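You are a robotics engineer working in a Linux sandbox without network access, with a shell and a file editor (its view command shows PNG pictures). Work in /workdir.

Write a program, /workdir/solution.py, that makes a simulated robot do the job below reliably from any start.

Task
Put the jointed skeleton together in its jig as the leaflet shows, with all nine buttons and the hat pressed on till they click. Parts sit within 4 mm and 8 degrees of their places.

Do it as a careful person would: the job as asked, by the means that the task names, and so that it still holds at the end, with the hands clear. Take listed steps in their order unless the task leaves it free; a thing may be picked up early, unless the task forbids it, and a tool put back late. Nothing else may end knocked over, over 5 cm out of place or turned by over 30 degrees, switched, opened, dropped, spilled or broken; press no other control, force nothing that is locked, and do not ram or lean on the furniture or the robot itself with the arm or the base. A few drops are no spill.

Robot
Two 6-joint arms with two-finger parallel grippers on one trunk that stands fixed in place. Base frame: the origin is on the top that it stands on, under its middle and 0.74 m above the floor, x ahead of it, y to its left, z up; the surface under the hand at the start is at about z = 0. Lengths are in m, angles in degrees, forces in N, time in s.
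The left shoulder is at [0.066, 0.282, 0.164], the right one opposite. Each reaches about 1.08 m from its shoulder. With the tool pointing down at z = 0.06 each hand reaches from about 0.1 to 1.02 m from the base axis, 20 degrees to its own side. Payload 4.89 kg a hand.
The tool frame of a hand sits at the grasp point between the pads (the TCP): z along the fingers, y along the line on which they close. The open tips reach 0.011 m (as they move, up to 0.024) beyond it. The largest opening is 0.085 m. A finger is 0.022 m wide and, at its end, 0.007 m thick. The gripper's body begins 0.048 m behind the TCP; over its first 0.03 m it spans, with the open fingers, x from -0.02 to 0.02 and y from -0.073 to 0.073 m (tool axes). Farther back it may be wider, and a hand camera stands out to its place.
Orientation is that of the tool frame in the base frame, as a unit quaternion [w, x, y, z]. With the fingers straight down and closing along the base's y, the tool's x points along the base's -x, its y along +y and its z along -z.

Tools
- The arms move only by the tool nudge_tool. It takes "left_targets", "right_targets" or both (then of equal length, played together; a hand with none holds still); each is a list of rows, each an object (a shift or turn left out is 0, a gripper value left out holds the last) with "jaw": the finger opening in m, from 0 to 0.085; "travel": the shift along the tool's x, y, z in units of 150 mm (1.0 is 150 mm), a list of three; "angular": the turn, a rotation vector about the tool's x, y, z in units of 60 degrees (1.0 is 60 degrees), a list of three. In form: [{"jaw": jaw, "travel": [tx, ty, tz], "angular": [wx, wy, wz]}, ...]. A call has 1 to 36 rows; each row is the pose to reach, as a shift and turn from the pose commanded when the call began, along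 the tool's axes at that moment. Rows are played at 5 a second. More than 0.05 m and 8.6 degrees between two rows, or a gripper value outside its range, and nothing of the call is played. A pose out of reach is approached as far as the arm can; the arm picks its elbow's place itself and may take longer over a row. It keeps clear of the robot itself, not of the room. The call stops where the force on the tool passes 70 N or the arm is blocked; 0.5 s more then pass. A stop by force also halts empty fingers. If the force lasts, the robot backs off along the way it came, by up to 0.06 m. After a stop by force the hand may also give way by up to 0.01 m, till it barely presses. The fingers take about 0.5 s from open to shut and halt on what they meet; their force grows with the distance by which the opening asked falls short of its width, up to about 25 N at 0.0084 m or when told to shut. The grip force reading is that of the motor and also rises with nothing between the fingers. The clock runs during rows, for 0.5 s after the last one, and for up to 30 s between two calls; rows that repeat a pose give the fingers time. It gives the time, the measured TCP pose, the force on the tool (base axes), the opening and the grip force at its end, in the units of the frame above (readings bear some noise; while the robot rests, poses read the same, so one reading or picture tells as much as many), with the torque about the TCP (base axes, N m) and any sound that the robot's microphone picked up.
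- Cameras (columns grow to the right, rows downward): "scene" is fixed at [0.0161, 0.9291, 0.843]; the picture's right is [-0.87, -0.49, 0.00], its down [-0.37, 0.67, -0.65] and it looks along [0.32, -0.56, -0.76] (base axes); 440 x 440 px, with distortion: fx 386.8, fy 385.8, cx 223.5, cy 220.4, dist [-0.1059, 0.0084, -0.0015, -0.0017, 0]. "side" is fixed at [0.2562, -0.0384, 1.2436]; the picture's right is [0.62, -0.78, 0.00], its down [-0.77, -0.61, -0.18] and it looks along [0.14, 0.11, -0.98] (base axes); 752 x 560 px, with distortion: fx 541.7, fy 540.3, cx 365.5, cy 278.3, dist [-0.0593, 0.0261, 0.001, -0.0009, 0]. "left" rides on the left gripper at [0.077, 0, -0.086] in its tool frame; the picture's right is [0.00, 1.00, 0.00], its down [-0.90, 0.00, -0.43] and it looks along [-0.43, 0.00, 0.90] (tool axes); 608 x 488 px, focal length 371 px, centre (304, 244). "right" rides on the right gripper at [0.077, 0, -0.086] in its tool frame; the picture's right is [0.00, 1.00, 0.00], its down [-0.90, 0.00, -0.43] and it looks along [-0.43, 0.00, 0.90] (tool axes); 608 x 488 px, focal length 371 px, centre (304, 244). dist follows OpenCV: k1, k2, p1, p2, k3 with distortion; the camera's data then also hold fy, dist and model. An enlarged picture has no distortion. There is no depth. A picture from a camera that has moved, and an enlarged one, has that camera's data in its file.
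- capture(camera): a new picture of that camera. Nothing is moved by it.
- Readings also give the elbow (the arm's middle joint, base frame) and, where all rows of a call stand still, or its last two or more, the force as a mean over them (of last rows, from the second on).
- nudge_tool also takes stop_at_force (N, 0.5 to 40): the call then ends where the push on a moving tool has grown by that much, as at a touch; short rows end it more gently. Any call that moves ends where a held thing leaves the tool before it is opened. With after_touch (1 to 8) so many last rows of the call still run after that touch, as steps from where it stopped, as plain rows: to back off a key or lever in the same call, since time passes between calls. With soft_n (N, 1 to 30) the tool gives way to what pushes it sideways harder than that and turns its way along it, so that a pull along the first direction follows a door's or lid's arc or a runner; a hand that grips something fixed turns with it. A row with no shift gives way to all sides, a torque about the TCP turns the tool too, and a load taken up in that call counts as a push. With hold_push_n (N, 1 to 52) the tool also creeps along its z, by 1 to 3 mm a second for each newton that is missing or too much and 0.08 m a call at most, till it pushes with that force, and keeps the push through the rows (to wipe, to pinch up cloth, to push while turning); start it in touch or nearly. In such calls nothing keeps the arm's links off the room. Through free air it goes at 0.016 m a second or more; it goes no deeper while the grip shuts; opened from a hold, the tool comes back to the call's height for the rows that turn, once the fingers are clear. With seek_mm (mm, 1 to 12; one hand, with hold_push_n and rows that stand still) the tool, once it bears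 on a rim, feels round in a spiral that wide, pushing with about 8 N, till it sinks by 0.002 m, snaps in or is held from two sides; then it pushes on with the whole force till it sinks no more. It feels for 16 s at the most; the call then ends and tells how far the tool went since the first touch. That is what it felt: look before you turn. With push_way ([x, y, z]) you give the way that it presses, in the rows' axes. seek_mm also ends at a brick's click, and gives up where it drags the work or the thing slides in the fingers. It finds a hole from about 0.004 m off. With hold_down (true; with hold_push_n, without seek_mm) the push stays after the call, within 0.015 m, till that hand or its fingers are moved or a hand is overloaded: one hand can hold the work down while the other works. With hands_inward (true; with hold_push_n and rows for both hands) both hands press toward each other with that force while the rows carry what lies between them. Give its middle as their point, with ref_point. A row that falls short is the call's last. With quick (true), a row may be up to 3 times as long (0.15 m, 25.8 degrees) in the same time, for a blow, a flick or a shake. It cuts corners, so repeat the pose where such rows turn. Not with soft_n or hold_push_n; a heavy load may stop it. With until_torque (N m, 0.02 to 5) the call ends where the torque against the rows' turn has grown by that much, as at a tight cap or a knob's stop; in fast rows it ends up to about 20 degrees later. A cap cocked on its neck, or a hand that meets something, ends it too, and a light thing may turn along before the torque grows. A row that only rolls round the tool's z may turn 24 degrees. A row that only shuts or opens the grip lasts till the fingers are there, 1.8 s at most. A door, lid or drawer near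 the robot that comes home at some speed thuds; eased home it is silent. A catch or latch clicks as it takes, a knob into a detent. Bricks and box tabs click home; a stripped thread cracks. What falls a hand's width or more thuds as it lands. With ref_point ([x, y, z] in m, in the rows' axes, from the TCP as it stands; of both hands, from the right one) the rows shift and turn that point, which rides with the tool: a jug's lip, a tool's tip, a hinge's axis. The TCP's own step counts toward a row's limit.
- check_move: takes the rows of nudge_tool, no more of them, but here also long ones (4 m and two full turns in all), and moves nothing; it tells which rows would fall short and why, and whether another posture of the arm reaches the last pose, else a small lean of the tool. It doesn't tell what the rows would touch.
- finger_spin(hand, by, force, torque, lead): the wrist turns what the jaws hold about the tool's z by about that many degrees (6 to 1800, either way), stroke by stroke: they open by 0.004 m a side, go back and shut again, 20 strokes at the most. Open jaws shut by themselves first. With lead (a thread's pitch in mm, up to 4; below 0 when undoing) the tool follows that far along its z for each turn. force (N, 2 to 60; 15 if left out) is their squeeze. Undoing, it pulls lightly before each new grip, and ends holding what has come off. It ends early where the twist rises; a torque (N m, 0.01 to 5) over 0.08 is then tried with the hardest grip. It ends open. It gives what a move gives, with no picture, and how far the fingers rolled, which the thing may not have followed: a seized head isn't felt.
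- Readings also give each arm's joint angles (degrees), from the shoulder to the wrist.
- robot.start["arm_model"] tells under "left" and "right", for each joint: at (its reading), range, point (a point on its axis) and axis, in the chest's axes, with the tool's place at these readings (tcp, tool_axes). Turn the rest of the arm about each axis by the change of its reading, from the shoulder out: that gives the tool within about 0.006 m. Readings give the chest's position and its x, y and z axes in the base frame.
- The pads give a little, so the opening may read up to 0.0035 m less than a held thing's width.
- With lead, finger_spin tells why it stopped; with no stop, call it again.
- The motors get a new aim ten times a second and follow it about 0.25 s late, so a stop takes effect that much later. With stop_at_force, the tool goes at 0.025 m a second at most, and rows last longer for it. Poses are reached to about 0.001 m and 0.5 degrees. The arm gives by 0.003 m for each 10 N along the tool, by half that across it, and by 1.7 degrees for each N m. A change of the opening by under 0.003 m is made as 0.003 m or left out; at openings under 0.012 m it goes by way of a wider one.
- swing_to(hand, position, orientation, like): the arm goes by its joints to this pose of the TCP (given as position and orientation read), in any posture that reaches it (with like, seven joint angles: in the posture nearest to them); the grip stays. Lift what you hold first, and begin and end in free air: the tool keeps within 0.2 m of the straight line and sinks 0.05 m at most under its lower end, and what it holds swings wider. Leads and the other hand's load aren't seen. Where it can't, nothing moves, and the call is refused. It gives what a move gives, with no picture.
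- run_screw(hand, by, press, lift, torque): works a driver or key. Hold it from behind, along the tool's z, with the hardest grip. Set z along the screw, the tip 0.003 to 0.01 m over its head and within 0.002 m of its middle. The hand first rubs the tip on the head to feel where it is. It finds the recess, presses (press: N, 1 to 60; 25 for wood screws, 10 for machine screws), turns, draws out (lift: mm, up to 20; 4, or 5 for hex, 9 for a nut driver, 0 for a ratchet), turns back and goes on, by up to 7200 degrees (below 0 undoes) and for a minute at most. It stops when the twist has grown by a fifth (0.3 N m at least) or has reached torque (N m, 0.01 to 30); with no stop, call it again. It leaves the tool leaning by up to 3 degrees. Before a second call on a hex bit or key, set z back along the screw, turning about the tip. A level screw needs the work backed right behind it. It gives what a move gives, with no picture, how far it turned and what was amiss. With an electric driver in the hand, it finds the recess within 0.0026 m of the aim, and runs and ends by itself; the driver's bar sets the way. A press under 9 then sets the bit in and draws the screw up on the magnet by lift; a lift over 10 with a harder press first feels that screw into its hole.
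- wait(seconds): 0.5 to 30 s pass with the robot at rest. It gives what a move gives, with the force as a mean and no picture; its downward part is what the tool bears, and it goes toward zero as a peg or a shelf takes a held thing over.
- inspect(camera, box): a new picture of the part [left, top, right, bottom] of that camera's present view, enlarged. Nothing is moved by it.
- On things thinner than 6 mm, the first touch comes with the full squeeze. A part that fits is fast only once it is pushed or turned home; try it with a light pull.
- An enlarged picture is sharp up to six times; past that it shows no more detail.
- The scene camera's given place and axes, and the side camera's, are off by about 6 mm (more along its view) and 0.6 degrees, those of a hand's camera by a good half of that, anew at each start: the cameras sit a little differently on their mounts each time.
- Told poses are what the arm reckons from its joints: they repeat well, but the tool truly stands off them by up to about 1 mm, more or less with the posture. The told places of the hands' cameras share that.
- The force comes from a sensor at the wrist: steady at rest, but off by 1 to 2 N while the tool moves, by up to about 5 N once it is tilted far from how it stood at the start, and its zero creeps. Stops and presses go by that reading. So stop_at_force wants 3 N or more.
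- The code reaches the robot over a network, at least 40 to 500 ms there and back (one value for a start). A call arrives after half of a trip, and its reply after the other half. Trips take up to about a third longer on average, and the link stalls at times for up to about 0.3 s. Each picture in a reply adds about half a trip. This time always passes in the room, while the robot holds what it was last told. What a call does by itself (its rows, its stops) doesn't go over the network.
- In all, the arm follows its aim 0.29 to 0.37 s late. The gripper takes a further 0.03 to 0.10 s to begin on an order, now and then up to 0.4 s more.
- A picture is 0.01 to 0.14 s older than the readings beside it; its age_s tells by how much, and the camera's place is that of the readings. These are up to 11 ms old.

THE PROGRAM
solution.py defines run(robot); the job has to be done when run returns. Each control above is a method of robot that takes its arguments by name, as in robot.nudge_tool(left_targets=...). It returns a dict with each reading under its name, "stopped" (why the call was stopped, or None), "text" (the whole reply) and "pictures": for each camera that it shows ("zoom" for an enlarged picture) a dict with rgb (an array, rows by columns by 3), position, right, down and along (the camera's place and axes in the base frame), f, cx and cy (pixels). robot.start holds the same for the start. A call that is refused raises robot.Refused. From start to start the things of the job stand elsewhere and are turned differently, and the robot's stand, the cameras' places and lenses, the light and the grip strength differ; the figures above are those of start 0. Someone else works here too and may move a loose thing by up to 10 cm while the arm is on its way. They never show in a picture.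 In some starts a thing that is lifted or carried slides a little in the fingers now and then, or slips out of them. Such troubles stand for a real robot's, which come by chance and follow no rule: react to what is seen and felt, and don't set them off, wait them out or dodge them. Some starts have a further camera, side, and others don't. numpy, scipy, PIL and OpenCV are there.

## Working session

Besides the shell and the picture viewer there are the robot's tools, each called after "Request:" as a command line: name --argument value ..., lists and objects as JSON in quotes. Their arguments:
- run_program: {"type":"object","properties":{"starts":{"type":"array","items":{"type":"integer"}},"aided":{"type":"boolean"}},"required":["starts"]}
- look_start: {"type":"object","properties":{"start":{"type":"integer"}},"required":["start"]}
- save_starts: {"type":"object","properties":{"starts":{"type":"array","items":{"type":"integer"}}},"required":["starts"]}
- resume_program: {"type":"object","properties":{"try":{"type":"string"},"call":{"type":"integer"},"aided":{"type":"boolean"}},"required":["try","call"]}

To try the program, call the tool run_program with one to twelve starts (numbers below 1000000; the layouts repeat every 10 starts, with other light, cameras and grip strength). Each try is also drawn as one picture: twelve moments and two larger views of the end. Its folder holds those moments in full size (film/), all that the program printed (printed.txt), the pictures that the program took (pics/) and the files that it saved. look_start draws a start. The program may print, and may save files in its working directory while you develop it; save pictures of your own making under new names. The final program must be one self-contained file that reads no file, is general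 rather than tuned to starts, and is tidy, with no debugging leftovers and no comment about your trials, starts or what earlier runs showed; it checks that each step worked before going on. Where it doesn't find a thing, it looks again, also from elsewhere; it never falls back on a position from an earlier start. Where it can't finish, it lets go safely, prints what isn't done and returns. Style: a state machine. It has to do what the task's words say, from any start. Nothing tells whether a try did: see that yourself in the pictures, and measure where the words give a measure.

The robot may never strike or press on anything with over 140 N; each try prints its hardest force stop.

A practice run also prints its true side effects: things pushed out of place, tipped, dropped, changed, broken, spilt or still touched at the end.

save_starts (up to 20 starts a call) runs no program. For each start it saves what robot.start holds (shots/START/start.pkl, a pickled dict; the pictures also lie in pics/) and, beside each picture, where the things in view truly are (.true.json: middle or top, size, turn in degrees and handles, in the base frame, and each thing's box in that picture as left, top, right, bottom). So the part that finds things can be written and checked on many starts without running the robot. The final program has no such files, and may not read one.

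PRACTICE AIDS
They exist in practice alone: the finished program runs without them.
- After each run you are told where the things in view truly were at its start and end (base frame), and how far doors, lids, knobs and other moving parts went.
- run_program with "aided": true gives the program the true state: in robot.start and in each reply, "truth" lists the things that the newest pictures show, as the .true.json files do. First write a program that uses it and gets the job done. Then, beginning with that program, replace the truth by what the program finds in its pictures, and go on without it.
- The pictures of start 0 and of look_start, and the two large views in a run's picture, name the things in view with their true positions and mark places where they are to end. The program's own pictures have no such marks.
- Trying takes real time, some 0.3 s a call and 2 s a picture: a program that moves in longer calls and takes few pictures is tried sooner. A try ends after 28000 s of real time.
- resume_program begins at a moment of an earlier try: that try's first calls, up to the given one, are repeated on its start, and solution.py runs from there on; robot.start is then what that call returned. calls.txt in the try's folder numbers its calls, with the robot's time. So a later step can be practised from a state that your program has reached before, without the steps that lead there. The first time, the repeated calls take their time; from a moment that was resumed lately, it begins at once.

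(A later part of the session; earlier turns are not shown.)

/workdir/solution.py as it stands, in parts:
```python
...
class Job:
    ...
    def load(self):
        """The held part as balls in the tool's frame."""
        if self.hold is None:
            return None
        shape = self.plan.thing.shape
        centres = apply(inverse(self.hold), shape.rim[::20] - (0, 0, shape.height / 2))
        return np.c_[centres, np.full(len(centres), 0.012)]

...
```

View /tmp/g.png

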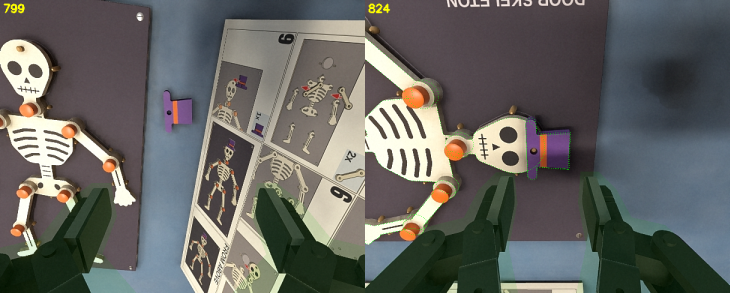

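Request:
run_program --starts '[2040,3171,4202,5313,6424,7535,8646,9757,10868,11979,12081,13193]'

```text
start 2040: the program ran to its end; ended at 1056 s after 623 calls; force stops 0; side effects: none; picture: runs/056_start2040/film.png
truly, at the start (base frame, m): rib cage middle [0.269, 0.396, 0.011], turned -6.0 degrees; forearm bone middle [0.138, 0.618, 0.011], turned 120.0 degrees; shin bone middle [0.583, 0.63, 0.011], turned -100.0 degrees; forearm bone middle [0.328, -0.19, 0.011], turned 125.0 degrees; shin bone middle [0.445, -0.187, 0.011], turned -165.0 degrees; skull middle [0.105, -0.23, 0.007], turned -104.0 degrees; upper arm bone middle [0.339, 0.672, 0.004], turned 147.0 degrees; thigh bone middle [0.605, 0.53, 0.004], turned 122.0 degrees; upper arm bone middle [0.666, -0.343, 0.004], turned 1.0 degrees; thigh bone middle [0.639, -0.139, 0.004], turned -11.0 degrees; orange button middle [0.389, 0.371, 0.006], turned 164.0 degrees; orange button middle [0.426, 0.415, 0.006], turned 71.0 degrees; orange button middle [0.592, 0.461, 0.006], turned 11.0 degrees; orange button middle [0.449, 0.513, 0.006], turned -8.0 degrees; orange button middle [0.472, -0.413, 0.006], turned -11.0 degrees; orange button middle [0.272, -0.347, 0.006], turned -72.0 degrees
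truly, at the end (base frame, m): rib cage middle [0.345, 0.128, 0.02], turned -1.0 degrees; forearm bone middle [0.449, 0.092, 0.02], turned 13.0 degrees; shin bone middle [0.286, -0.046, 0.02], turned 6.0 degrees; forearm bone middle [0.245, 0.093, 0.02], turned -7.0 degrees; shin bone middle [0.404, -0.047, 0.02], turned -6.0 degrees; skull middle [0.345, 0.227, 0.024], turned 0.0 degrees; upper arm bone middle [0.275, 0.15, 0.021], turned 131.0 degrees; thigh bone middle [0.385, 0.027, 0.021], turned 18.0 degrees; upper arm bone middle [0.416, 0.149, 0.021], turned 48.0 degrees; thigh bone middle [0.305, 0.028, 0.021], turned -17.0 degrees; orange button middle [0.346, 0.193, 0.031], turned 134.0 degrees; orange button middle [0.299, 0.172, 0.031], turned 41.0 degrees; orange button middle [0.25, 0.128, 0.031], turned -49.0 degrees; orange button middle [0.391, 0.171, 0.031], turned -69.0 degrees; orange button middle [0.372, 0.066, 0.031], turned 50.0 degrees; orange button middle [0.293, -0.011, 0.031], turned -44.0 degrees
left forearm: the fingers met something on the way down
The skeleton is put together.

start 3171: the program ran to its end; ended at 1168 s after 645 calls; force stops 0; side effects: none; picture: runs/056_start3171/film.png
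truly, at the start (base frame, m): rib cage middle [0.194, 0.204, 0.011], turned 55.0 degrees; forearm bone middle [0.199, 0.431, 0.011], turned 47.0 degrees; shin bone middle [0.277, 0.343, 0.011], turned -81.0 degrees; forearm bone middle [0.307, -0.435, 0.011], turned 142.0 degrees; shin bone middle [0.62, -0.597, 0.011], turned -66.0 degrees; skull middle [0.498, -0.711, 0.007], turned -130.0 degrees; upper arm bone middle [0.403, 0.339, 0.004], turned 65.0 degrees; thigh bone middle [0.378, 0.214, 0.004], turned -137.0 degrees; upper arm bone middle [0.298, -0.715, 0.004], turned -65.0 degrees; thigh bone middle [0.57, -0.491, 0.004], turned -37.0 degrees; orange button middle [0.665, 0.193, 0.006], turned -120.0 degrees; orange button middle [0.459, 0.154, 0.006], turned 43.0 degrees; orange button middle [0.297, 0.422, 0.006], turned -138.0 degrees; orange button middle [0.451, 0.193, 0.006], turned -168.0 degrees; orange button middle [0.427, -0.465, 0.006], turned -142.0 degrees; orange button middle [0.146, -0.484, 0.006], turned 142.0 degrees
truly, at the end (base frame, m): rib cage middle [0.294, -0.121, 0.02], turned 0.0 degrees; forearm bone middle [0.398, -0.157, 0.02], turned 14.0 degrees; shin bone middle [0.236, -0.296, 0.02], turned 6.0 degrees; forearm bone middle [0.195, -0.158, 0.02], turned -8.0 degrees; shin bone middle [0.353, -0.295, 0.02], turned -6.0 degrees; skull middle [0.295, -0.023, 0.024], turned -1.0 degrees; upper arm bone middle [0.365, -0.1, 0.021], turned 48.0 degrees; thigh bone middle [0.334, -0.222, 0.021], turned -163.0 degrees; upper arm bone middle [0.224, -0.101, 0.021], turned 133.0 degrees; thigh bone middle [0.254, -0.222, 0.021], turned -17.0 degrees; orange button middle [0.323, -0.183, 0.031], turned -179.0 degrees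; orange button middle [0.2, -0.123, 0.031], turned 43.0 degrees; orange button middle [0.267, -0.183, 0.031], turned -168.0 degrees; orange button middle [0.39, -0.123, 0.031], turned 163.0 degrees; orange button middle [0.294, -0.056, 0.031], turned -81.0 degrees; orange button middle [0.346, -0.261, 0.031], turned -129.0 degrees
left forearm: the fingers met something on the way down
The skeleton is put together.

start 4202: the program ran to its end; ended at 993 s after 591 calls; force stops 0; side effects: none; picture: runs/056_start4202/film.png
truly, at the start (base frame, m): rib cage middle [0.238, 0.418, 0.011], turned 112.0 degrees; forearm bone middle [0.565, 0.362, 0.011], turned 147.0 degrees; shin bone middle [0.486, 0.533, 0.011], turned -122.0 degrees; forearm bone middle [0.599, -0.44, 0.011], turned -6.0 degrees; shin bone middle [0.248, -0.247, 0.011], turned 83.0 degrees; skull middle [0.168, -0.099, 0.007], turned 138.0 degrees; upper arm bone middle [0.233, 0.629, 0.004], turned -158.0 degrees; thigh bone middle [0.45, 0.403, 0.004], turned 143.0 degrees; upper arm bone middle [0.502, -0.045, 0.004], turned 173.0 degrees; thigh bone middle [0.59, -0.349, 0.004], turned 99.0 degrees; orange button middle [0.6, 0.452, 0.006], turned 163.0 degrees; orange button middle [0.355, 0.601, 0.006], turned -14.0 degrees; orange button middle [0.353, 0.538, 0.006], turned -155.0 degrees; orange button middle [0.367, 0.398, 0.006], turned 118.0 degrees; orange button middle [0.475, -0.293, 0.006], turned -151.0 degrees; orange button middle [0.238, -0.299, 0.006], turned 10.0 degrees
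truly, at the end (base frame, m): rib cage middle [0.345, 0.129, 0.02], turned 0.0 degrees; forearm bone middle [0.448, 0.093, 0.02], turned 15.0 degrees; shin bone middle [0.287, -0.045, 0.02], turned 6.0 degrees; shin bone middle [0.403, -0.046, 0.02], turned -6.0 degrees; skull middle [0.345, 0.227, 0.024], turned -2.0 degrees; upper arm bone middle [0.274, 0.15, 0.021], turned 133.0 degrees; thigh bone middle [0.305, 0.029, 0.021], turned 163.0 degrees; upper arm bone middle [0.415, 0.15, 0.021], turned -133.0 degrees; thigh bone middle [0.385, 0.028, 0.021], turned -164.0 degrees; orange button middle [0.293, -0.011, 0.031], turned 107.0 degrees; orange button middle [0.373, 0.068, 0.031], turned -102.0 degrees; orange button middle [0.317, 0.067, 0.031], turned 115.0 degrees; orange button middle [0.439, 0.127, 0.031], turned 88.0 degrees; orange button middle [0.298, 0.172, 0.031], turned -94.0 degrees; orange button middle [0.396, -0.012, 0.031], turned 41.0 degrees; orange button middle [0.39, 0.173, 0.031], turned 77.0 degrees
left forearm: the fingers didn't close on the part
skull: the fingers met something on the way down
The skeleton is put together.

start 5313: the program ran to its end; ended at 1246 s after 707 calls; force stops 0; side effects: none; picture: runs/056_start5313/film.png
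truly, at the start (base frame, m): rib cage middle [0.073, 0.272, 0.011], turned 73.0 degrees; forearm bone middle [0.392, 0.367, 0.011], turned 143.0 degrees; shin bone middle [0.216, 0.465, 0.011], turned -63.0 degrees; forearm bone middle [0.29, -0.264, 0.011], turned 1.0 degrees; shin bone middle [0.444, -0.493, 0.011], turned -138.0 degrees; skull middle [0.177, -0.249, 0.007], turned 158.0 degrees; upper arm bone middle [0.422, 0.566, 0.004], turned -81.0 degrees; thigh bone middle [0.615, 0.481, 0.004], turned 24.0 degrees; upper arm bone middle [0.464, -0.225, 0.004], turned -24.0 degrees; thigh bone middle [0.441, -0.384, 0.004], turned 108.0 degrees; orange button middle [0.487, 0.311, 0.006], turned -154.0 degrees; orange button middle [0.662, 0.301, 0.006], turned 15.0 degrees; orange button middle [0.474, 0.201, 0.006], turned -60.0 degrees; orange button middle [0.248, 0.385, 0.006], turned 131.0 degrees; orange button middle [0.439, 0.083, 0.006], turned 99.0 degrees; orange button middle [0.304, -0.188, 0.006], turned 149.0 degrees
truly, at the end (base frame, m): rib cage middle [0.295, 0.078, 0.02], turned 0.0 degrees; forearm bone middle [0.195, 0.041, 0.02], turned -9.0 degrees; shin bone middle [0.236, -0.097, 0.02], turned 6.0 degrees; forearm bone middle [0.399, 0.042, 0.02], turned 14.0 degrees; shin bone middle [0.353, -0.096, 0.02], turned -6.0 degrees; skull middle [0.296, 0.176, 0.024], turned 0.0 degrees; upper arm bone middle [0.365, 0.099, 0.021], turned -132.0 degrees; thigh bone middle [0.255, -0.023, 0.021], turned -17.0 degrees; upper arm bone middle [0.225, 0.099, 0.021], turned -47.0 degrees; thigh bone middle [0.334, -0.023, 0.021], turned -163.0 degrees; orange button middle [0.295, 0.143, 0.031], turned 174.0 degrees; orange button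 middle [0.249, 0.122, 0.031], turned -90.0 degrees; orange button middle [0.39, 0.077, 0.031], turned 101.0 degrees; orange button middle [0.266, 0.017, 0.031], turned 99.0 degrees; orange button middle [0.341, 0.121, 0.031], turned 179.0 degrees; orange button middle [0.322, 0.016, 0.031], turned -146.0 degrees
right forearm: the fingers didn't close on the part
The skeleton is put together.

start 6424: the program ran to its end; ended at 996 s after 590 calls; force stops 0; side effects: none; picture: runs/056_start6424/film.png
truly, at the start (base frame, m): rib cage middle [0.27, 0.407, 0.011], turned -108.0 degrees; forearm bone middle [0.39, 0.622, 0.011], turned 117.0 degrees; shin bone middle [0.243, 0.562, 0.011], turned -169.0 degrees; forearm bone middle [0.584, -0.156, 0.011], turned -64.0 degrees; shin bone middle [0.459, -0.314, 0.011], turned 162.0 degrees; skull middle [0.223, -0.248, 0.007], turned -120.0 degrees; upper arm bone middle [0.583, 0.436, 0.004], turned 152.0 degrees; thigh bone middle [0.453, 0.407, 0.004], turned -31.0 degrees; upper arm bone middle [0.158, -0.069, 0.004], turned -98.0 degrees; thigh bone middle [0.359, -0.181, 0.004], turned -66.0 degrees; orange button middle [0.514, 0.508, 0.006], turned -107.0 degrees; orange button middle [0.498, 0.171, 0.006], turned -143.0 degrees; orange button middle [0.421, 0.558, 0.006], turned 73.0 degrees; orange button middle [0.523, 0.351, 0.006], turned -175.0 degrees; orange button middle [0.519, -0.024, 0.006], turned 49.0 degrees; orange button middle [0.446, -0.163, 0.006], turned 49.0 degrees
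truly, at the end (base frame, m): rib cage middle [0.346, 0.128, 0.02], turned 1.0 degrees; forearm bone middle [0.245, 0.092, 0.02], turned -8.0 degrees; shin bone middle [0.287, -0.047, 0.02], turned 6.0 degrees; forearm bone middle [0.449, 0.092, 0.02], turned 14.0 degrees; shin bone middle [0.404, -0.047, 0.02], turned -6.0 degrees; skull middle [0.345, 0.226, 0.024], turned 0.0 degrees; upper arm bone middle [0.275, 0.149, 0.021], turned 132.0 degrees; thigh bone middle [0.306, 0.027, 0.021], turned -18.0 degrees; upper arm bone middle [0.416, 0.149, 0.021], turned -132.0 degrees; thigh bone middle [0.386, 0.028, 0.021], turned 16.0 degrees; orange button middle [0.299, 0.171, 0.031], turned -169.0 degrees; orange button middle [0.25, 0.127, 0.031], turned -174.0 degrees; orange button middle [0.345, 0.193, 0.031], turned 12.0 degrees; orange button middle [0.391, 0.172, 0.031], turned 153.0 degrees; orange button middle [0.44, 0.127, 0.031], turned 47.0 degrees; orange button middle [0.318, 0.066, 0.031], turned 49.0 degrees
rib cage: the part is no longer where it was
left upper arm: the part doesn't go down on its seat
The skeleton is put together.

start 7535: the program ran to its end; ended at 1084 s after 645 calls; force stops 0; side effects: none; picture: runs/056_start7535/film.png
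truly, at the start (base frame, m): rib cage middle [0.243, 0.457, 0.011], turned 150.0 degrees; forearm bone middle [0.622, 0.404, 0.011], turned 45.0 degrees; shin bone middle [0.639, 0.582, 0.011], turned -173.0 degrees; forearm bone middle [0.093, -0.269, 0.011], turned -49.0 degrees; shin bone middle [0.299, -0.36, 0.011], turned -75.0 degrees; skull middle [0.295, -0.238, 0.007], turned -37.0 degrees; upper arm bone middle [0.179, 0.643, 0.004], turned 148.0 degrees; thigh bone middle [0.481, 0.535, 0.004], turned 152.0 degrees; upper arm bone middle [0.282, -0.444, 0.004], turned -55.0 degrees; thigh bone middle [0.464, -0.217, 0.004], turned 172.0 degrees; orange button middle [0.397, 0.485, 0.006], turned -23.0 degrees; orange button middle [0.357, 0.524, 0.006], turned -82.0 degrees; orange button middle [0.449, 0.68, 0.006], turned 119.0 degrees; orange button middle [0.498, 0.363, 0.006], turned -57.0 degrees; orange button middle [0.532, -0.26, 0.006], turned -35.0 degrees; orange button middle [0.431, -0.342, 0.006], turned -168.0 degrees
truly, at the end (base frame, m): rib cage middle [0.345, 0.129, 0.02], turned 0.0 degrees; forearm bone middle [0.245, 0.091, 0.02], turned -9.0 degrees; shin bone middle [0.287, -0.045, 0.02], turned 6.0 degrees; forearm bone middle [0.449, 0.092, 0.02], turned 15.0 degrees; shin bone middle [0.403, -0.046, 0.02], turned -6.0 degrees; skull middle [0.345, 0.227, 0.024], turned 0.0 degrees; upper arm bone middle [0.274, 0.149, 0.021], turned -46.0 degrees; thigh bone middle [0.305, 0.028, 0.021], turned 163.0 degrees; upper arm bone middle [0.415, 0.15, 0.021], turned 47.0 degrees; thigh bone middle [0.385, 0.028, 0.021], turned -164.0 degrees; orange button middle [0.299, 0.172, 0.031], turned -83.0 degrees; orange button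 middle [0.345, 0.194, 0.031], turned -142.0 degrees; orange button middle [0.25, 0.126, 0.031], turned 25.0 degrees; orange button middle [0.391, 0.172, 0.031], turned -87.0 degrees; orange button middle [0.317, 0.067, 0.031], turned -31.0 degrees; orange button middle [0.373, 0.067, 0.031], turned -138.0 degrees
rib cage: stopped in row 6 (left hand): the held thing left the tool; the commanded pose is now the measured one
hat: stopped in row 15 (right hand): the held thing left the tool; the commanded pose is now the measured one
The skeleton is put together.

start 8646: the program ran to its end; ended at 1049 s after 710 calls; force stops 0; side effects: none; picture: runs/056_start8646/film.png
truly, at the start (base frame, m): rib cage middle [0.216, 0.405, 0.011], turned 99.0 degrees; forearm bone middle [0.248, 0.626, 0.011], turned 161.0 degrees; shin bone middle [0.482, 0.48, 0.011], turned -81.0 degrees; forearm bone middle [0.292, -0.192, 0.011], turned -11.0 degrees; shin bone middle [0.504, -0.402, 0.011], turned 23.0 degrees; skull middle [0.568, -0.193, 0.007], turned -63.0 degrees; upper arm bone middle [0.489, 0.572, 0.004], turned 10.0 degrees; thigh bone middle [0.449, 0.382, 0.004], turned 27.0 degrees; upper arm bone middle [0.546, -0.273, 0.004], turned 77.0 degrees; thigh bone middle [0.404, -0.211, 0.004], turned 174.0 degrees; orange button middle [0.381, 0.382, 0.006], turned 44.0 degrees; orange button middle [0.541, 0.414, 0.006], turned -92.0 degrees; orange button middle [0.666, 0.496, 0.006], turned -164.0 degrees; orange button middle [0.613, 0.457, 0.006], turned 98.0 degrees; orange button middle [0.502, -0.323, 0.006], turned -140.0 degrees; orange button middle [0.118, -0.078, 0.006], turned 161.0 degrees
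truly, at the end (base frame, m): rib cage middle [0.344, 0.129, 0.02], turned 0.0 degrees; forearm bone middle [0.448, 0.092, 0.02], turned 14.0 degrees; shin bone middle [0.285, -0.045, 0.02], turned 6.0 degrees; forearm bone middle [0.244, 0.092, 0.02], turned -8.0 degrees; shin bone middle [0.403, -0.045, 0.02], turned -5.0 degrees; skull middle [0.345, 0.227, 0.024], turned -2.0 degrees; upper arm bone middle [0.415, 0.15, 0.021], turned -133.0 degrees; thigh bone middle [0.304, 0.028, 0.021], turned -17.0 degrees; upper arm bone middle [0.274, 0.15, 0.021], turned 132.0 degrees; thigh bone middle [0.384, 0.028, 0.021], turned -163.0 degrees; orange button middle [0.44, 0.127, 0.031], turned 15.0 degrees; orange button middle [0.316, 0.068, 0.031], turned -153.0 degrees; orange button middle [0.372, 0.068, 0.031], turned 34.0 degrees; orange button middle [0.391, 0.172, 0.031], turned -80.0 degrees; orange button middle [0.345, 0.195, 0.031], turned -106.0 degrees; orange button middle [0.249, 0.128, 0.031], turned 160.0 degrees
rib cage: the part doesn't lie right in the fingers
left shin: the part is no longer where it was
skull: the part doesn't lie right in the fingers
left knee button: stopped in row 4 (left hand): the held thing left the tool; the commanded pose is now the measured one
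The skeleton is put together.

start 9757: the program ran to its end; ended at 996 s after 632 calls; force stops 0; side effects: none; picture: runs/056_start9757/film.png
truly, at the start (base frame, m): rib cage middle [0.311, 0.555, 0.011], turned 42.0 degrees; forearm bone middle [0.433, 0.395, 0.011], turned -74.0 degrees; shin bone middle [0.62, 0.57, 0.011], turned -82.0 degrees; forearm bone middle [0.313, -0.232, 0.011], turned 1.0 degrees; shin bone middle [0.648, -0.24, 0.011], turned -162.0 degrees; skull middle [0.154, -0.053, 0.007], turned 100.0 degrees; upper arm bone middle [0.449, 0.502, 0.004], turned 160.0 degrees; thigh bone middle [0.527, 0.551, 0.004], turned -15.0 degrees; upper arm bone middle [0.335, -0.408, 0.004], turned 0.0 degrees; thigh bone middle [0.507, -0.318, 0.004], turned 142.0 degrees; orange button middle [0.51, 0.233, 0.006], turned -150.0 degrees; orange button middle [0.683, 0.367, 0.006], turned 80.0 degrees; orange button middle [0.59, 0.484, 0.006], turned -131.0 degrees; orange button middle [0.521, -0.433, 0.006], turned 58.0 degrees; orange button middle [0.412, -0.292, 0.006], turned -170.0 degrees; orange button middle [0.479, -0.161, 0.006], turned -5.0 degrees
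truly, at the end (base frame, m): rib cage middle [0.345, 0.128, 0.02], turned 0.0 degrees; forearm bone middle [0.245, 0.091, 0.02], turned -8.0 degrees; shin bone middle [0.287, -0.047, 0.02], turned 6.0 degrees; forearm bone middle [0.448, 0.093, 0.02], turned 14.0 degrees; shin bone middle [0.404, -0.045, 0.02], turned -7.0 degrees; skull middle [0.346, 0.226, 0.024], turned -1.0 degrees; upper arm bone middle [0.415, 0.15, 0.021], turned 48.0 degrees; thigh bone middle [0.306, 0.028, 0.021], turned -16.0 degrees; upper arm bone middle [0.275, 0.15, 0.021], turned 132.0 degrees; thigh bone middle [0.385, 0.028, 0.021], turned -162.0 degrees; orange button middle [0.345, 0.194, 0.031], turned -150.0 degrees; orange button middle [0.398, -0.011, 0.031], turned 20.0 degrees; orange button middle [0.299, 0.172, 0.031], turned -161.0 degrees; orange button middle [0.373, 0.067, 0.031], turned 115.0 degrees; orange button middle [0.317, 0.067, 0.031], turned -140.0 degrees; orange button middle [0.25, 0.127, 0.031], turned -5.0 degrees
rib cage: the part is no longer where it was
left upper arm: the part doesn't go down on its seat
skull: stopped in row 3 (left hand): the held thing left the tool; the commanded pose is now the measured one
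hat: the part doesn't go down on its seat
The skeleton is put together.

start 10868: the program ran to its end; ended at 1083 s after 614 calls; force stops 0; side effects: none; picture: runs/056_start10868/film.png
truly, at the start (base frame, m): rib cage middle [0.362, 0.426, 0.011], turned -91.0 degrees; forearm bone middle [0.49, 0.635, 0.011], turned 93.0 degrees; shin bone middle [0.218, 0.523, 0.011], turned -50.0 degrees; forearm bone middle [0.118, -0.099, 0.011], turned -65.0 degrees; shin bone middle [0.276, -0.395, 0.011], turned 57.0 degrees; skull middle [0.447, -0.163, 0.007], turned -29.0 degrees; upper arm bone middle [0.645, 0.468, 0.004], turned 47.0 degrees; thigh bone middle [0.486, 0.342, 0.004], turned 13.0 degrees; upper arm bone middle [0.503, -0.297, 0.004], turned -67.0 degrees; thigh bone middle [0.612, -0.432, 0.004], turned -129.0 degrees; orange button middle [0.506, 0.196, 0.006], turned -67.0 degrees; orange button middle [0.163, 0.383, 0.006], turned 88.0 degrees; orange button middle [0.309, 0.554, 0.006], turned 3.0 degrees; orange button middle [0.517, 0.423, 0.006], turned 39.0 degrees; orange button middle [0.645, -0.319, 0.006], turned -82.0 degrees; orange button middle [0.516, 0.0, 0.006], turned -122.0 degrees
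truly, at the end (base frame, m): rib cage middle [0.345, 0.128, 0.02], turned 0.0 degrees; forearm bone middle [0.245, 0.091, 0.02], turned -8.0 degrees; shin bone middle [0.286, -0.047, 0.02], turned 6.0 degrees; forearm bone middle [0.448, 0.092, 0.02], turned 14.0 degrees; shin bone middle [0.403, -0.047, 0.02], turned -6.0 degrees; skull middle [0.345, 0.227, 0.024], turned 0.0 degrees; upper arm bone middle [0.274, 0.149, 0.021], turned -47.0 degrees; thigh bone middle [0.305, 0.027, 0.021], turned -17.0 degrees; upper arm bone middle [0.415, 0.15, 0.021], turned 47.0 degrees; thigh bone middle [0.385, 0.027, 0.021], turned -164.0 degrees; orange button middle [0.317, 0.066, 0.031], turned -68.0 degrees; orange button middle [0.397, -0.012, 0.031], turned 29.0 degrees; orange button middle [0.373, 0.067, 0.031], turned -86.0 degrees; orange button middle [0.293, -0.012, 0.031], turned -22.0 degrees; orange button middle [0.25, 0.126, 0.031], turned -22.0 degrees; orange button middle [0.439, 0.127, 0.031], turned -122.0 degrees
left forearm: the part is no longer where it was
The skeleton is put together.

start 11979: the program ran to its end; ended at 957 s after 573 calls; force stops 0; side effects: none; picture: runs/056_start11979/film.png
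truly, at the start (base frame, m): rib cage middle [0.272, 0.412, 0.011], turned -13.0 degrees; forearm bone middle [0.513, 0.17, 0.011], turned 17.0 degrees; shin bone middle [0.669, 0.352, 0.011], turned -157.0 degrees; forearm bone middle [0.599, -0.348, 0.011], turned -35.0 degrees; shin bone middle [0.654, -0.463, 0.011], turned -72.0 degrees; skull middle [0.392, -0.211, 0.007], turned -89.0 degrees; upper arm bone middle [0.581, 0.41, 0.004], turned 35.0 degrees; thigh bone middle [0.561, 0.327, 0.004], turned 87.0 degrees; upper arm bone middle [0.291, -0.284, 0.004], turned 162.0 degrees; thigh bone middle [0.39, -0.367, 0.004], turned 97.0 degrees; orange button middle [0.49, 0.423, 0.006], turned -22.0 degrees; orange button middle [0.427, 0.34, 0.006], turned -67.0 degrees; orange button middle [0.612, 0.488, 0.006], turned 78.0 degrees; orange button middle [0.467, 0.481, 0.006], turned -135.0 degrees; orange button middle [0.174, -0.242, 0.006], turned 5.0 degrees; orange button middle [0.454, -0.297, 0.006], turned 4.0 degrees
truly, at the end (base frame, m): rib cage middle [0.344, 0.079, 0.02], turned -1.0 degrees; forearm bone middle [0.449, 0.043, 0.02], turned 14.0 degrees; shin bone middle [0.287, -0.096, 0.02], turned 6.0 degrees; forearm bone middle [0.245, 0.042, 0.02], turned -9.0 degrees; shin bone middle [0.403, -0.096, 0.02], turned -5.0 degrees; skull middle [0.345, 0.177, 0.024], turned 1.0 degrees; upper arm bone middle [0.274, 0.1, 0.021], turned -47.0 degrees; thigh bone middle [0.384, -0.022, 0.021], turned 17.0 degrees; upper arm bone middle [0.416, 0.099, 0.021], turned -131.0 degrees; thigh bone middle [0.305, -0.022, 0.021], turned 164.0 degrees; orange button middle [0.391, 0.122, 0.031], turned -52.0 degrees; orange button middle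 [0.345, 0.144, 0.031], turned -97.0 degrees; orange button middle [0.25, 0.077, 0.031], turned 20.0 degrees; orange button middle [0.299, 0.122, 0.031], turned 165.0 degrees; orange button middle [0.294, -0.062, 0.031], turned 34.0 degrees; orange button middle [0.316, 0.017, 0.031], turned 4.0 degrees
The skeleton is put together.

start 12081: the program ran to its end; ended at 1007 s after 662 calls; force stops 0; side effects: none; picture: runs/056_start12081/film.png
truly, at the start (base frame, m): rib cage middle [0.194, 0.204, 0.011], turned 55.0 degrees; forearm bone middle [0.199, 0.431, 0.011], turned 47.0 degrees; shin bone middle [0.277, 0.343, 0.011], turned -81.0 degrees; forearm bone middle [0.307, -0.435, 0.011], turned 142.0 degrees; shin bone middle [0.62, -0.597, 0.011], turned -66.0 degrees; skull middle [0.498, -0.711, 0.007], turned -130.0 degrees; upper arm bone middle [0.403, 0.339, 0.004], turned 65.0 degrees; thigh bone middle [0.378, 0.214, 0.004], turned -137.0 degrees; upper arm bone middle [0.298, -0.715, 0.004], turned -65.0 degrees; thigh bone middle [0.57, -0.491, 0.004], turned -37.0 degrees; orange button middle [0.665, 0.193, 0.006], turned -120.0 degrees; orange button middle [0.459, 0.154, 0.006], turned 43.0 degrees; orange button middle [0.297, 0.422, 0.006], turned -138.0 degrees; orange button middle [0.451, 0.193, 0.006], turned -168.0 degrees; orange button middle [0.427, -0.465, 0.006], turned -142.0 degrees; orange button middle [0.404, -0.522, 0.006], turned 60.0 degrees
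truly, at the end (base frame, m): rib cage middle [0.294, -0.122, 0.02], turned 0.0 degrees; forearm bone middle [0.398, -0.157, 0.02], turned 14.0 degrees; shin bone middle [0.236, -0.297, 0.02], turned 6.0 degrees; forearm bone middle [0.195, -0.159, 0.02], turned -8.0 degrees; shin bone middle [0.353, -0.296, 0.02], turned -6.0 degrees; skull middle [0.295, -0.023, 0.024], turned -1.0 degrees; upper arm bone middle [0.365, -0.1, 0.021], turned 48.0 degrees; thigh bone middle [0.334, -0.222, 0.021], turned -162.0 degrees; upper arm bone middle [0.224, -0.101, 0.021], turned 133.0 degrees; thigh bone middle [0.254, -0.223, 0.021], turned -16.0 degrees; orange button middle [0.266, -0.183, 0.031], turned 180.0 degrees; orange button middle [0.2, -0.123, 0.031], turned 42.0 degrees; orange button middle [0.322, -0.183, 0.031], turned 162.0 degrees; orange button middle [0.389, -0.122, 0.031], turned 167.0 degrees; orange button middle [0.295, -0.056, 0.031], turned -81.0 degrees; orange button middle [0.249, -0.078, 0.031], turned 150.0 degrees
right forearm: the fingers didn't close on the part
right thigh: stopped in row 5 (right hand): the held thing left the tool; the commanded pose is now the measured one
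The skeleton is put together.

start 13193: the program ran to its end; ended at 1154 s after 683 calls; force stops 0; side effects: none; picture: runs/056_start13193/film.png
truly, at the start (base frame, m): rib cage middle [0.074, 0.272, 0.011], turned 73.0 degrees; forearm bone middle [0.393, 0.367, 0.011], turned 143.0 degrees; shin bone middle [0.217, 0.465, 0.011], turned -63.0 degrees; forearm bone middle [0.29, -0.265, 0.011], turned 1.0 degrees; shin bone middle [0.444, -0.493, 0.011], turned -138.0 degrees; skull middle [0.177, -0.249, 0.007], turned 158.0 degrees; upper arm bone middle [0.422, 0.566, 0.004], turned -81.0 degrees; thigh bone middle [0.615, 0.481, 0.004], turned 24.0 degrees; upper arm bone middle [0.464, -0.225, 0.004], turned -24.0 degrees; thigh bone middle [0.44, -0.384, 0.004], turned 108.0 degrees; orange button middle [0.487, 0.311, 0.006], turned -154.0 degrees; orange button middle [0.662, 0.301, 0.006], turned 15.0 degrees; orange button middle [0.474, 0.201, 0.006], turned -60.0 degrees; orange button middle [0.248, 0.385, 0.006], turned 131.0 degrees; orange button middle [0.439, 0.083, 0.006], turned 99.0 degrees; orange button middle [0.304, -0.188, 0.006], turned 149.0 degrees
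truly, at the end (base frame, m): rib cage middle [0.295, 0.079, 0.02], turned 0.0 degrees; forearm bone middle [0.398, 0.043, 0.02], turned 15.0 degrees; shin bone middle [0.236, -0.095, 0.02], turned 6.0 degrees; forearm bone middle [0.194, 0.042, 0.02], turned -8.0 degrees; shin bone middle [0.353, -0.095, 0.02], turned -7.0 degrees; skull middle [0.295, 0.178, 0.024], turned 0.0 degrees; upper arm bone middle [0.365, 0.1, 0.021], turned -133.0 degrees; thigh bone middle [0.255, -0.022, 0.021], turned -17.0 degrees; upper arm bone middle [0.224, 0.1, 0.021], turned -47.0 degrees; thigh bone middle [0.335, -0.022, 0.021], turned -163.0 degrees; orange button middle [0.294, 0.145, 0.031], turned 172.0 degrees; orange button middle [0.243, -0.061, 0.031], turned -42.0 degrees; orange button middle [0.248, 0.123, 0.031], turned -90.0 degrees; orange button middle [0.389, 0.078, 0.031], turned 102.0 degrees; orange button middle [0.267, 0.018, 0.031], turned 100.0 degrees; orange button middle [0.34, 0.123, 0.031], turned -176.0 degrees
left thigh: the fingers didn't close on the part
The skeleton is put together.
```

```bash
cd /workdir; cp solution.py /tmp/solution_v13.py; ls runs/056_start2040/film | tail -4; cat > dev/ends.py <<'EOF'
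import sys,glob,cv2,json,numpy as np
ims=[]
for d in sorted(glob.glob(f'/workdir/runs/{sys.argv[1]}_start*'),key=lambda d:int(d.split('start')[-1])):
    fs=sorted(glob.glob(d+'/pics/*.png'),key=lambda f:int(f.split('/')[-1].split('_')[0]))
    ov=[f for f in fs if 'zoom' not in f and json.load(open(f[:-4]+'.json'))['position'][2]>0.3]
    # the last overview that shows much orange
    def orange(f):
        im=cv2.imread(f).astype(int); m=np.uint8((im[...,2]>1.7*im[...,1])&(im[...,2]>90)); n,_,st,_=cv2.connectedComponentsWithStats(m); return ((st[1:,4]>80)&(st[1:,4]<900)).sum()
    f=max(ov[-4:][::-1],key=lambda f:min(orange(f),9))
    a=cv2.resize(cv2.imread(f),(380,305),interpolation=cv2.INTER_AREA); b=cv2.resize(cv2.imread(fs[-1])[:, 130:478],(218,305),interpolation=cv2.INTER_AREA)
    im=np.hstack([a,b]); cv2.putText(im,d.split('start')[-1],(4,16),0,0.55,(0,255,255),2); ims.append(im)
while len(ims)%3: ims.append(0*ims[0])
cv2.imwrite('/tmp/g.png',np.vstack([np.hstack(ims[i:i+3]) for i in range(0,len(ims),3)]))
EOF
python3 dev/ends.py 056
```

```text
08_563s.png
09_771s.png
10_900s.png
11_1056s.png
```

View /tmp/g.png

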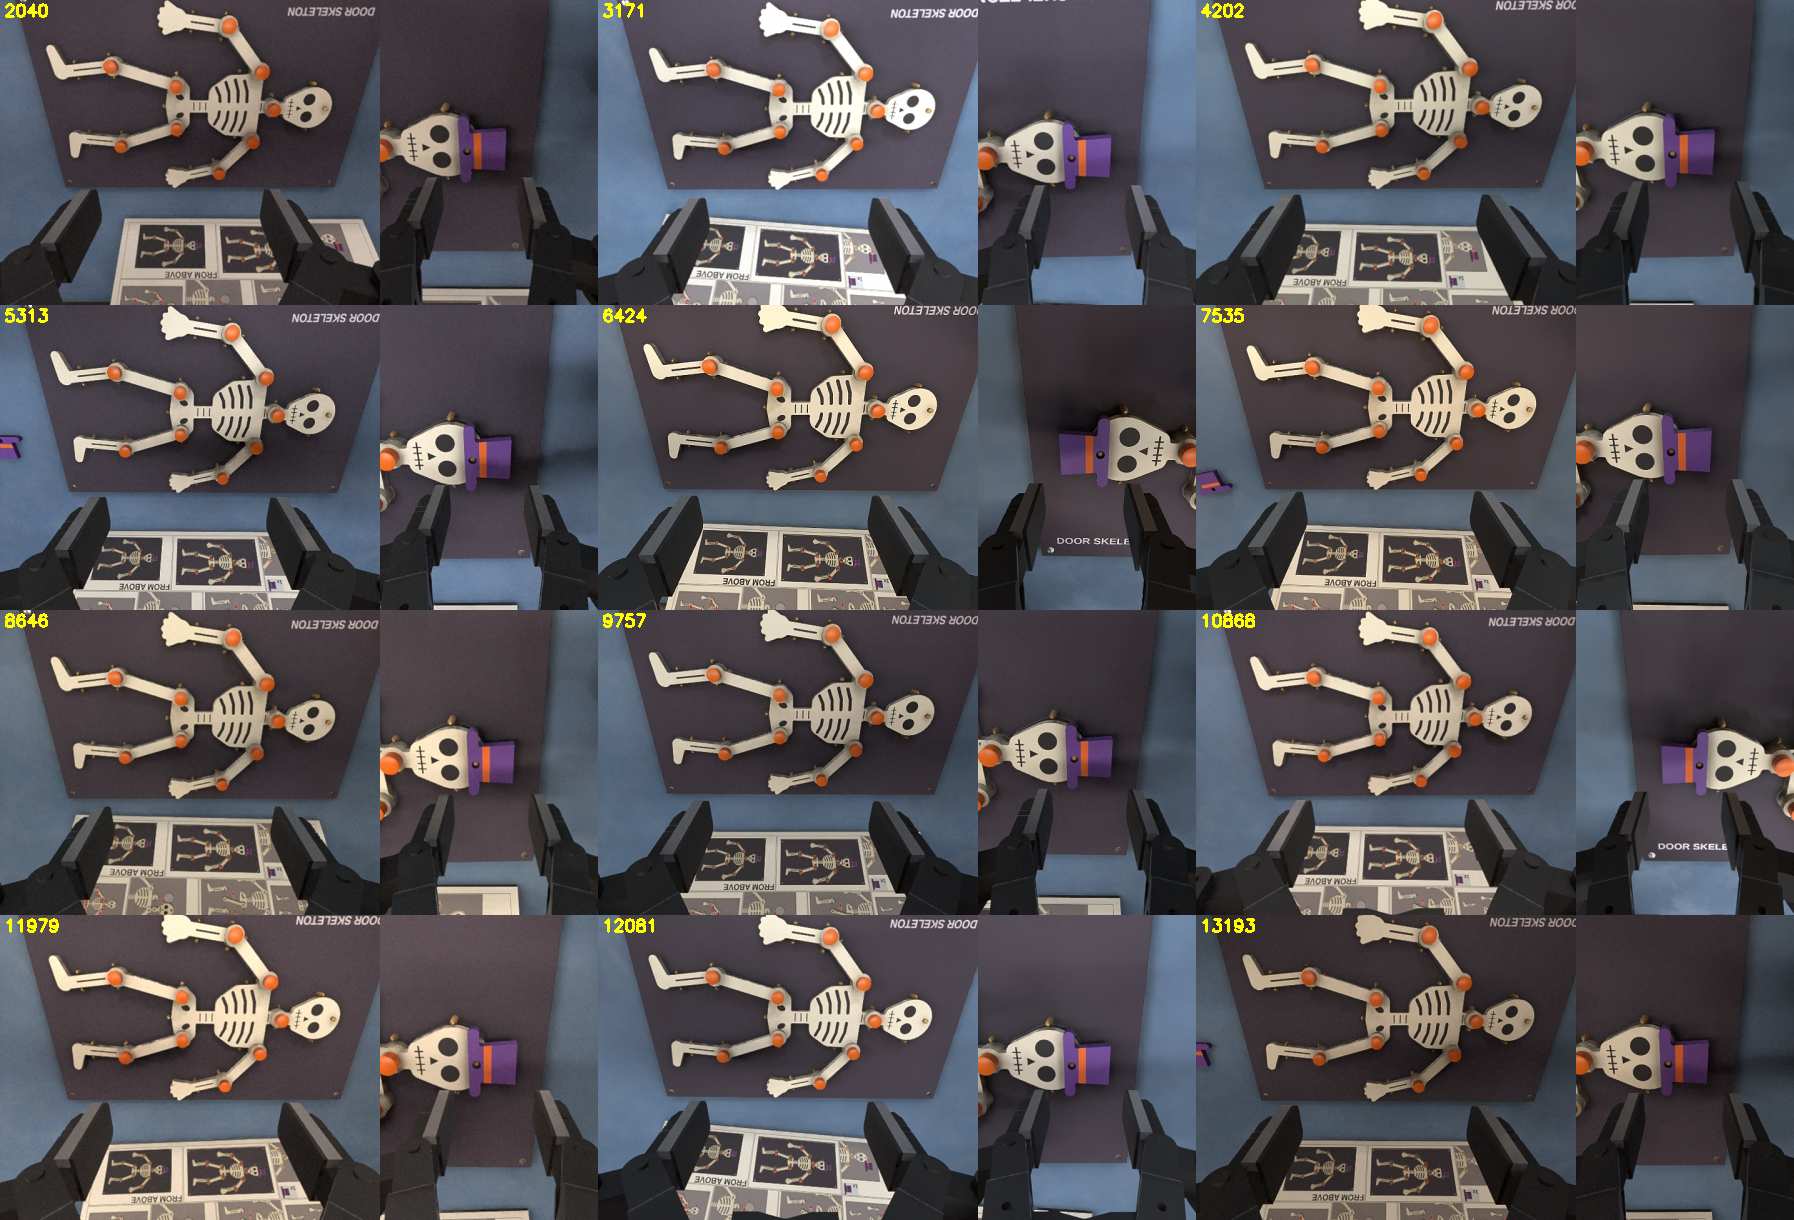

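```bash
cd /workdir && ls runs/056_start2040; sed -n '100,104p' runs/056_start2040/calls.txt | cut -c1-220; for d in runs/056_*; do echo -n "$(basename $d): $(grep -c -i 'snap\|click' $d/calls.txt) snaps, $(grep -c -i 'thud' $d/calls.txt) thuds; "; done; echo; grep -c "clicked=False" runs/054_*/log.txt | head -3; grep -h "press ->" runs/054_*/log.txt runs/049_*/log.txt | wc -l; for d in runs/054_*; do echo -n "$(grep -c "'snap'" $d/log.txt) "; done
```

```text
calls.txt
film
film.png
pics
printed.txt
solution.py
100 255.1 s check_move
101 259.5 s nudge_tool
102 259.8 s inspect
103 260.2 s check_move
104 261.8 s nudge_tool
056_start10868: 0 snaps, 0 thuds; 056_start11979: 0 snaps, 0 thuds; 056_start12081: 0 snaps, 0 thuds; 056_start13193: 0 snaps, 0 thuds; 056_start2040: 0 snaps, 0 thuds; 056_start3171: 0 snaps, 0 thuds; 056_start4202: 0 snaps, 0 thuds; 056_start5313: 0 snaps, 0 thuds; 056_start6424: 0 snaps, 0 thuds; 056_start7535: 0 snaps, 0 thuds; 056_start8646: 0 snaps, 0 thuds; 056_start9757: 0 snaps, 0 thuds; 
runs/054_start130/log.txt:0
runs/054_start131/log.txt:0
runs/054_start132/log.txt:0
0
10 10 10 10 10 10 10 9 10 10 
```

```bash
cd /workdir && python3 - <<'EOF'
import glob,cv2,json,numpy as np
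ims=[]
for d in ('runs/056_start2040','runs/056_start3171'):
    fs=sorted(glob.glob(d+'/pics/*.png'),key=lambda f:int(f.split('/')[-1].split('_')[0]))
    info=[(f,json.load(open(f[:-4]+'.json'))) for f in fs]
    low=[i for i,(f,j) in enumerate(info) if 'zoom' in f and j['position'][2]<0.2]
    i=[i for i in low if i+1<len(info) and 'zoom' not in info[i+1][0] and info[i+1][1]['position'][2]>0.26][0]
    k=[k for k in low if k>i][0]
    for f,j in (info[i],info[i+1],info[k]):
        im=cv2.resize(cv2.imread(f),(420,337),interpolation=cv2.INTER_AREA); cv2.putText(im,f.split('/')[-1]+str(np.int32(np.array(j['position'])*1e3)),(4,16),0,0.5,(0,255,255),1); ims.append(im)
cv2.imwrite('/tmp/g.png',np.vstack([np.hstack(ims[:3]),np.hstack(ims[3:])]))
EOF
```

```text
(no output)
```

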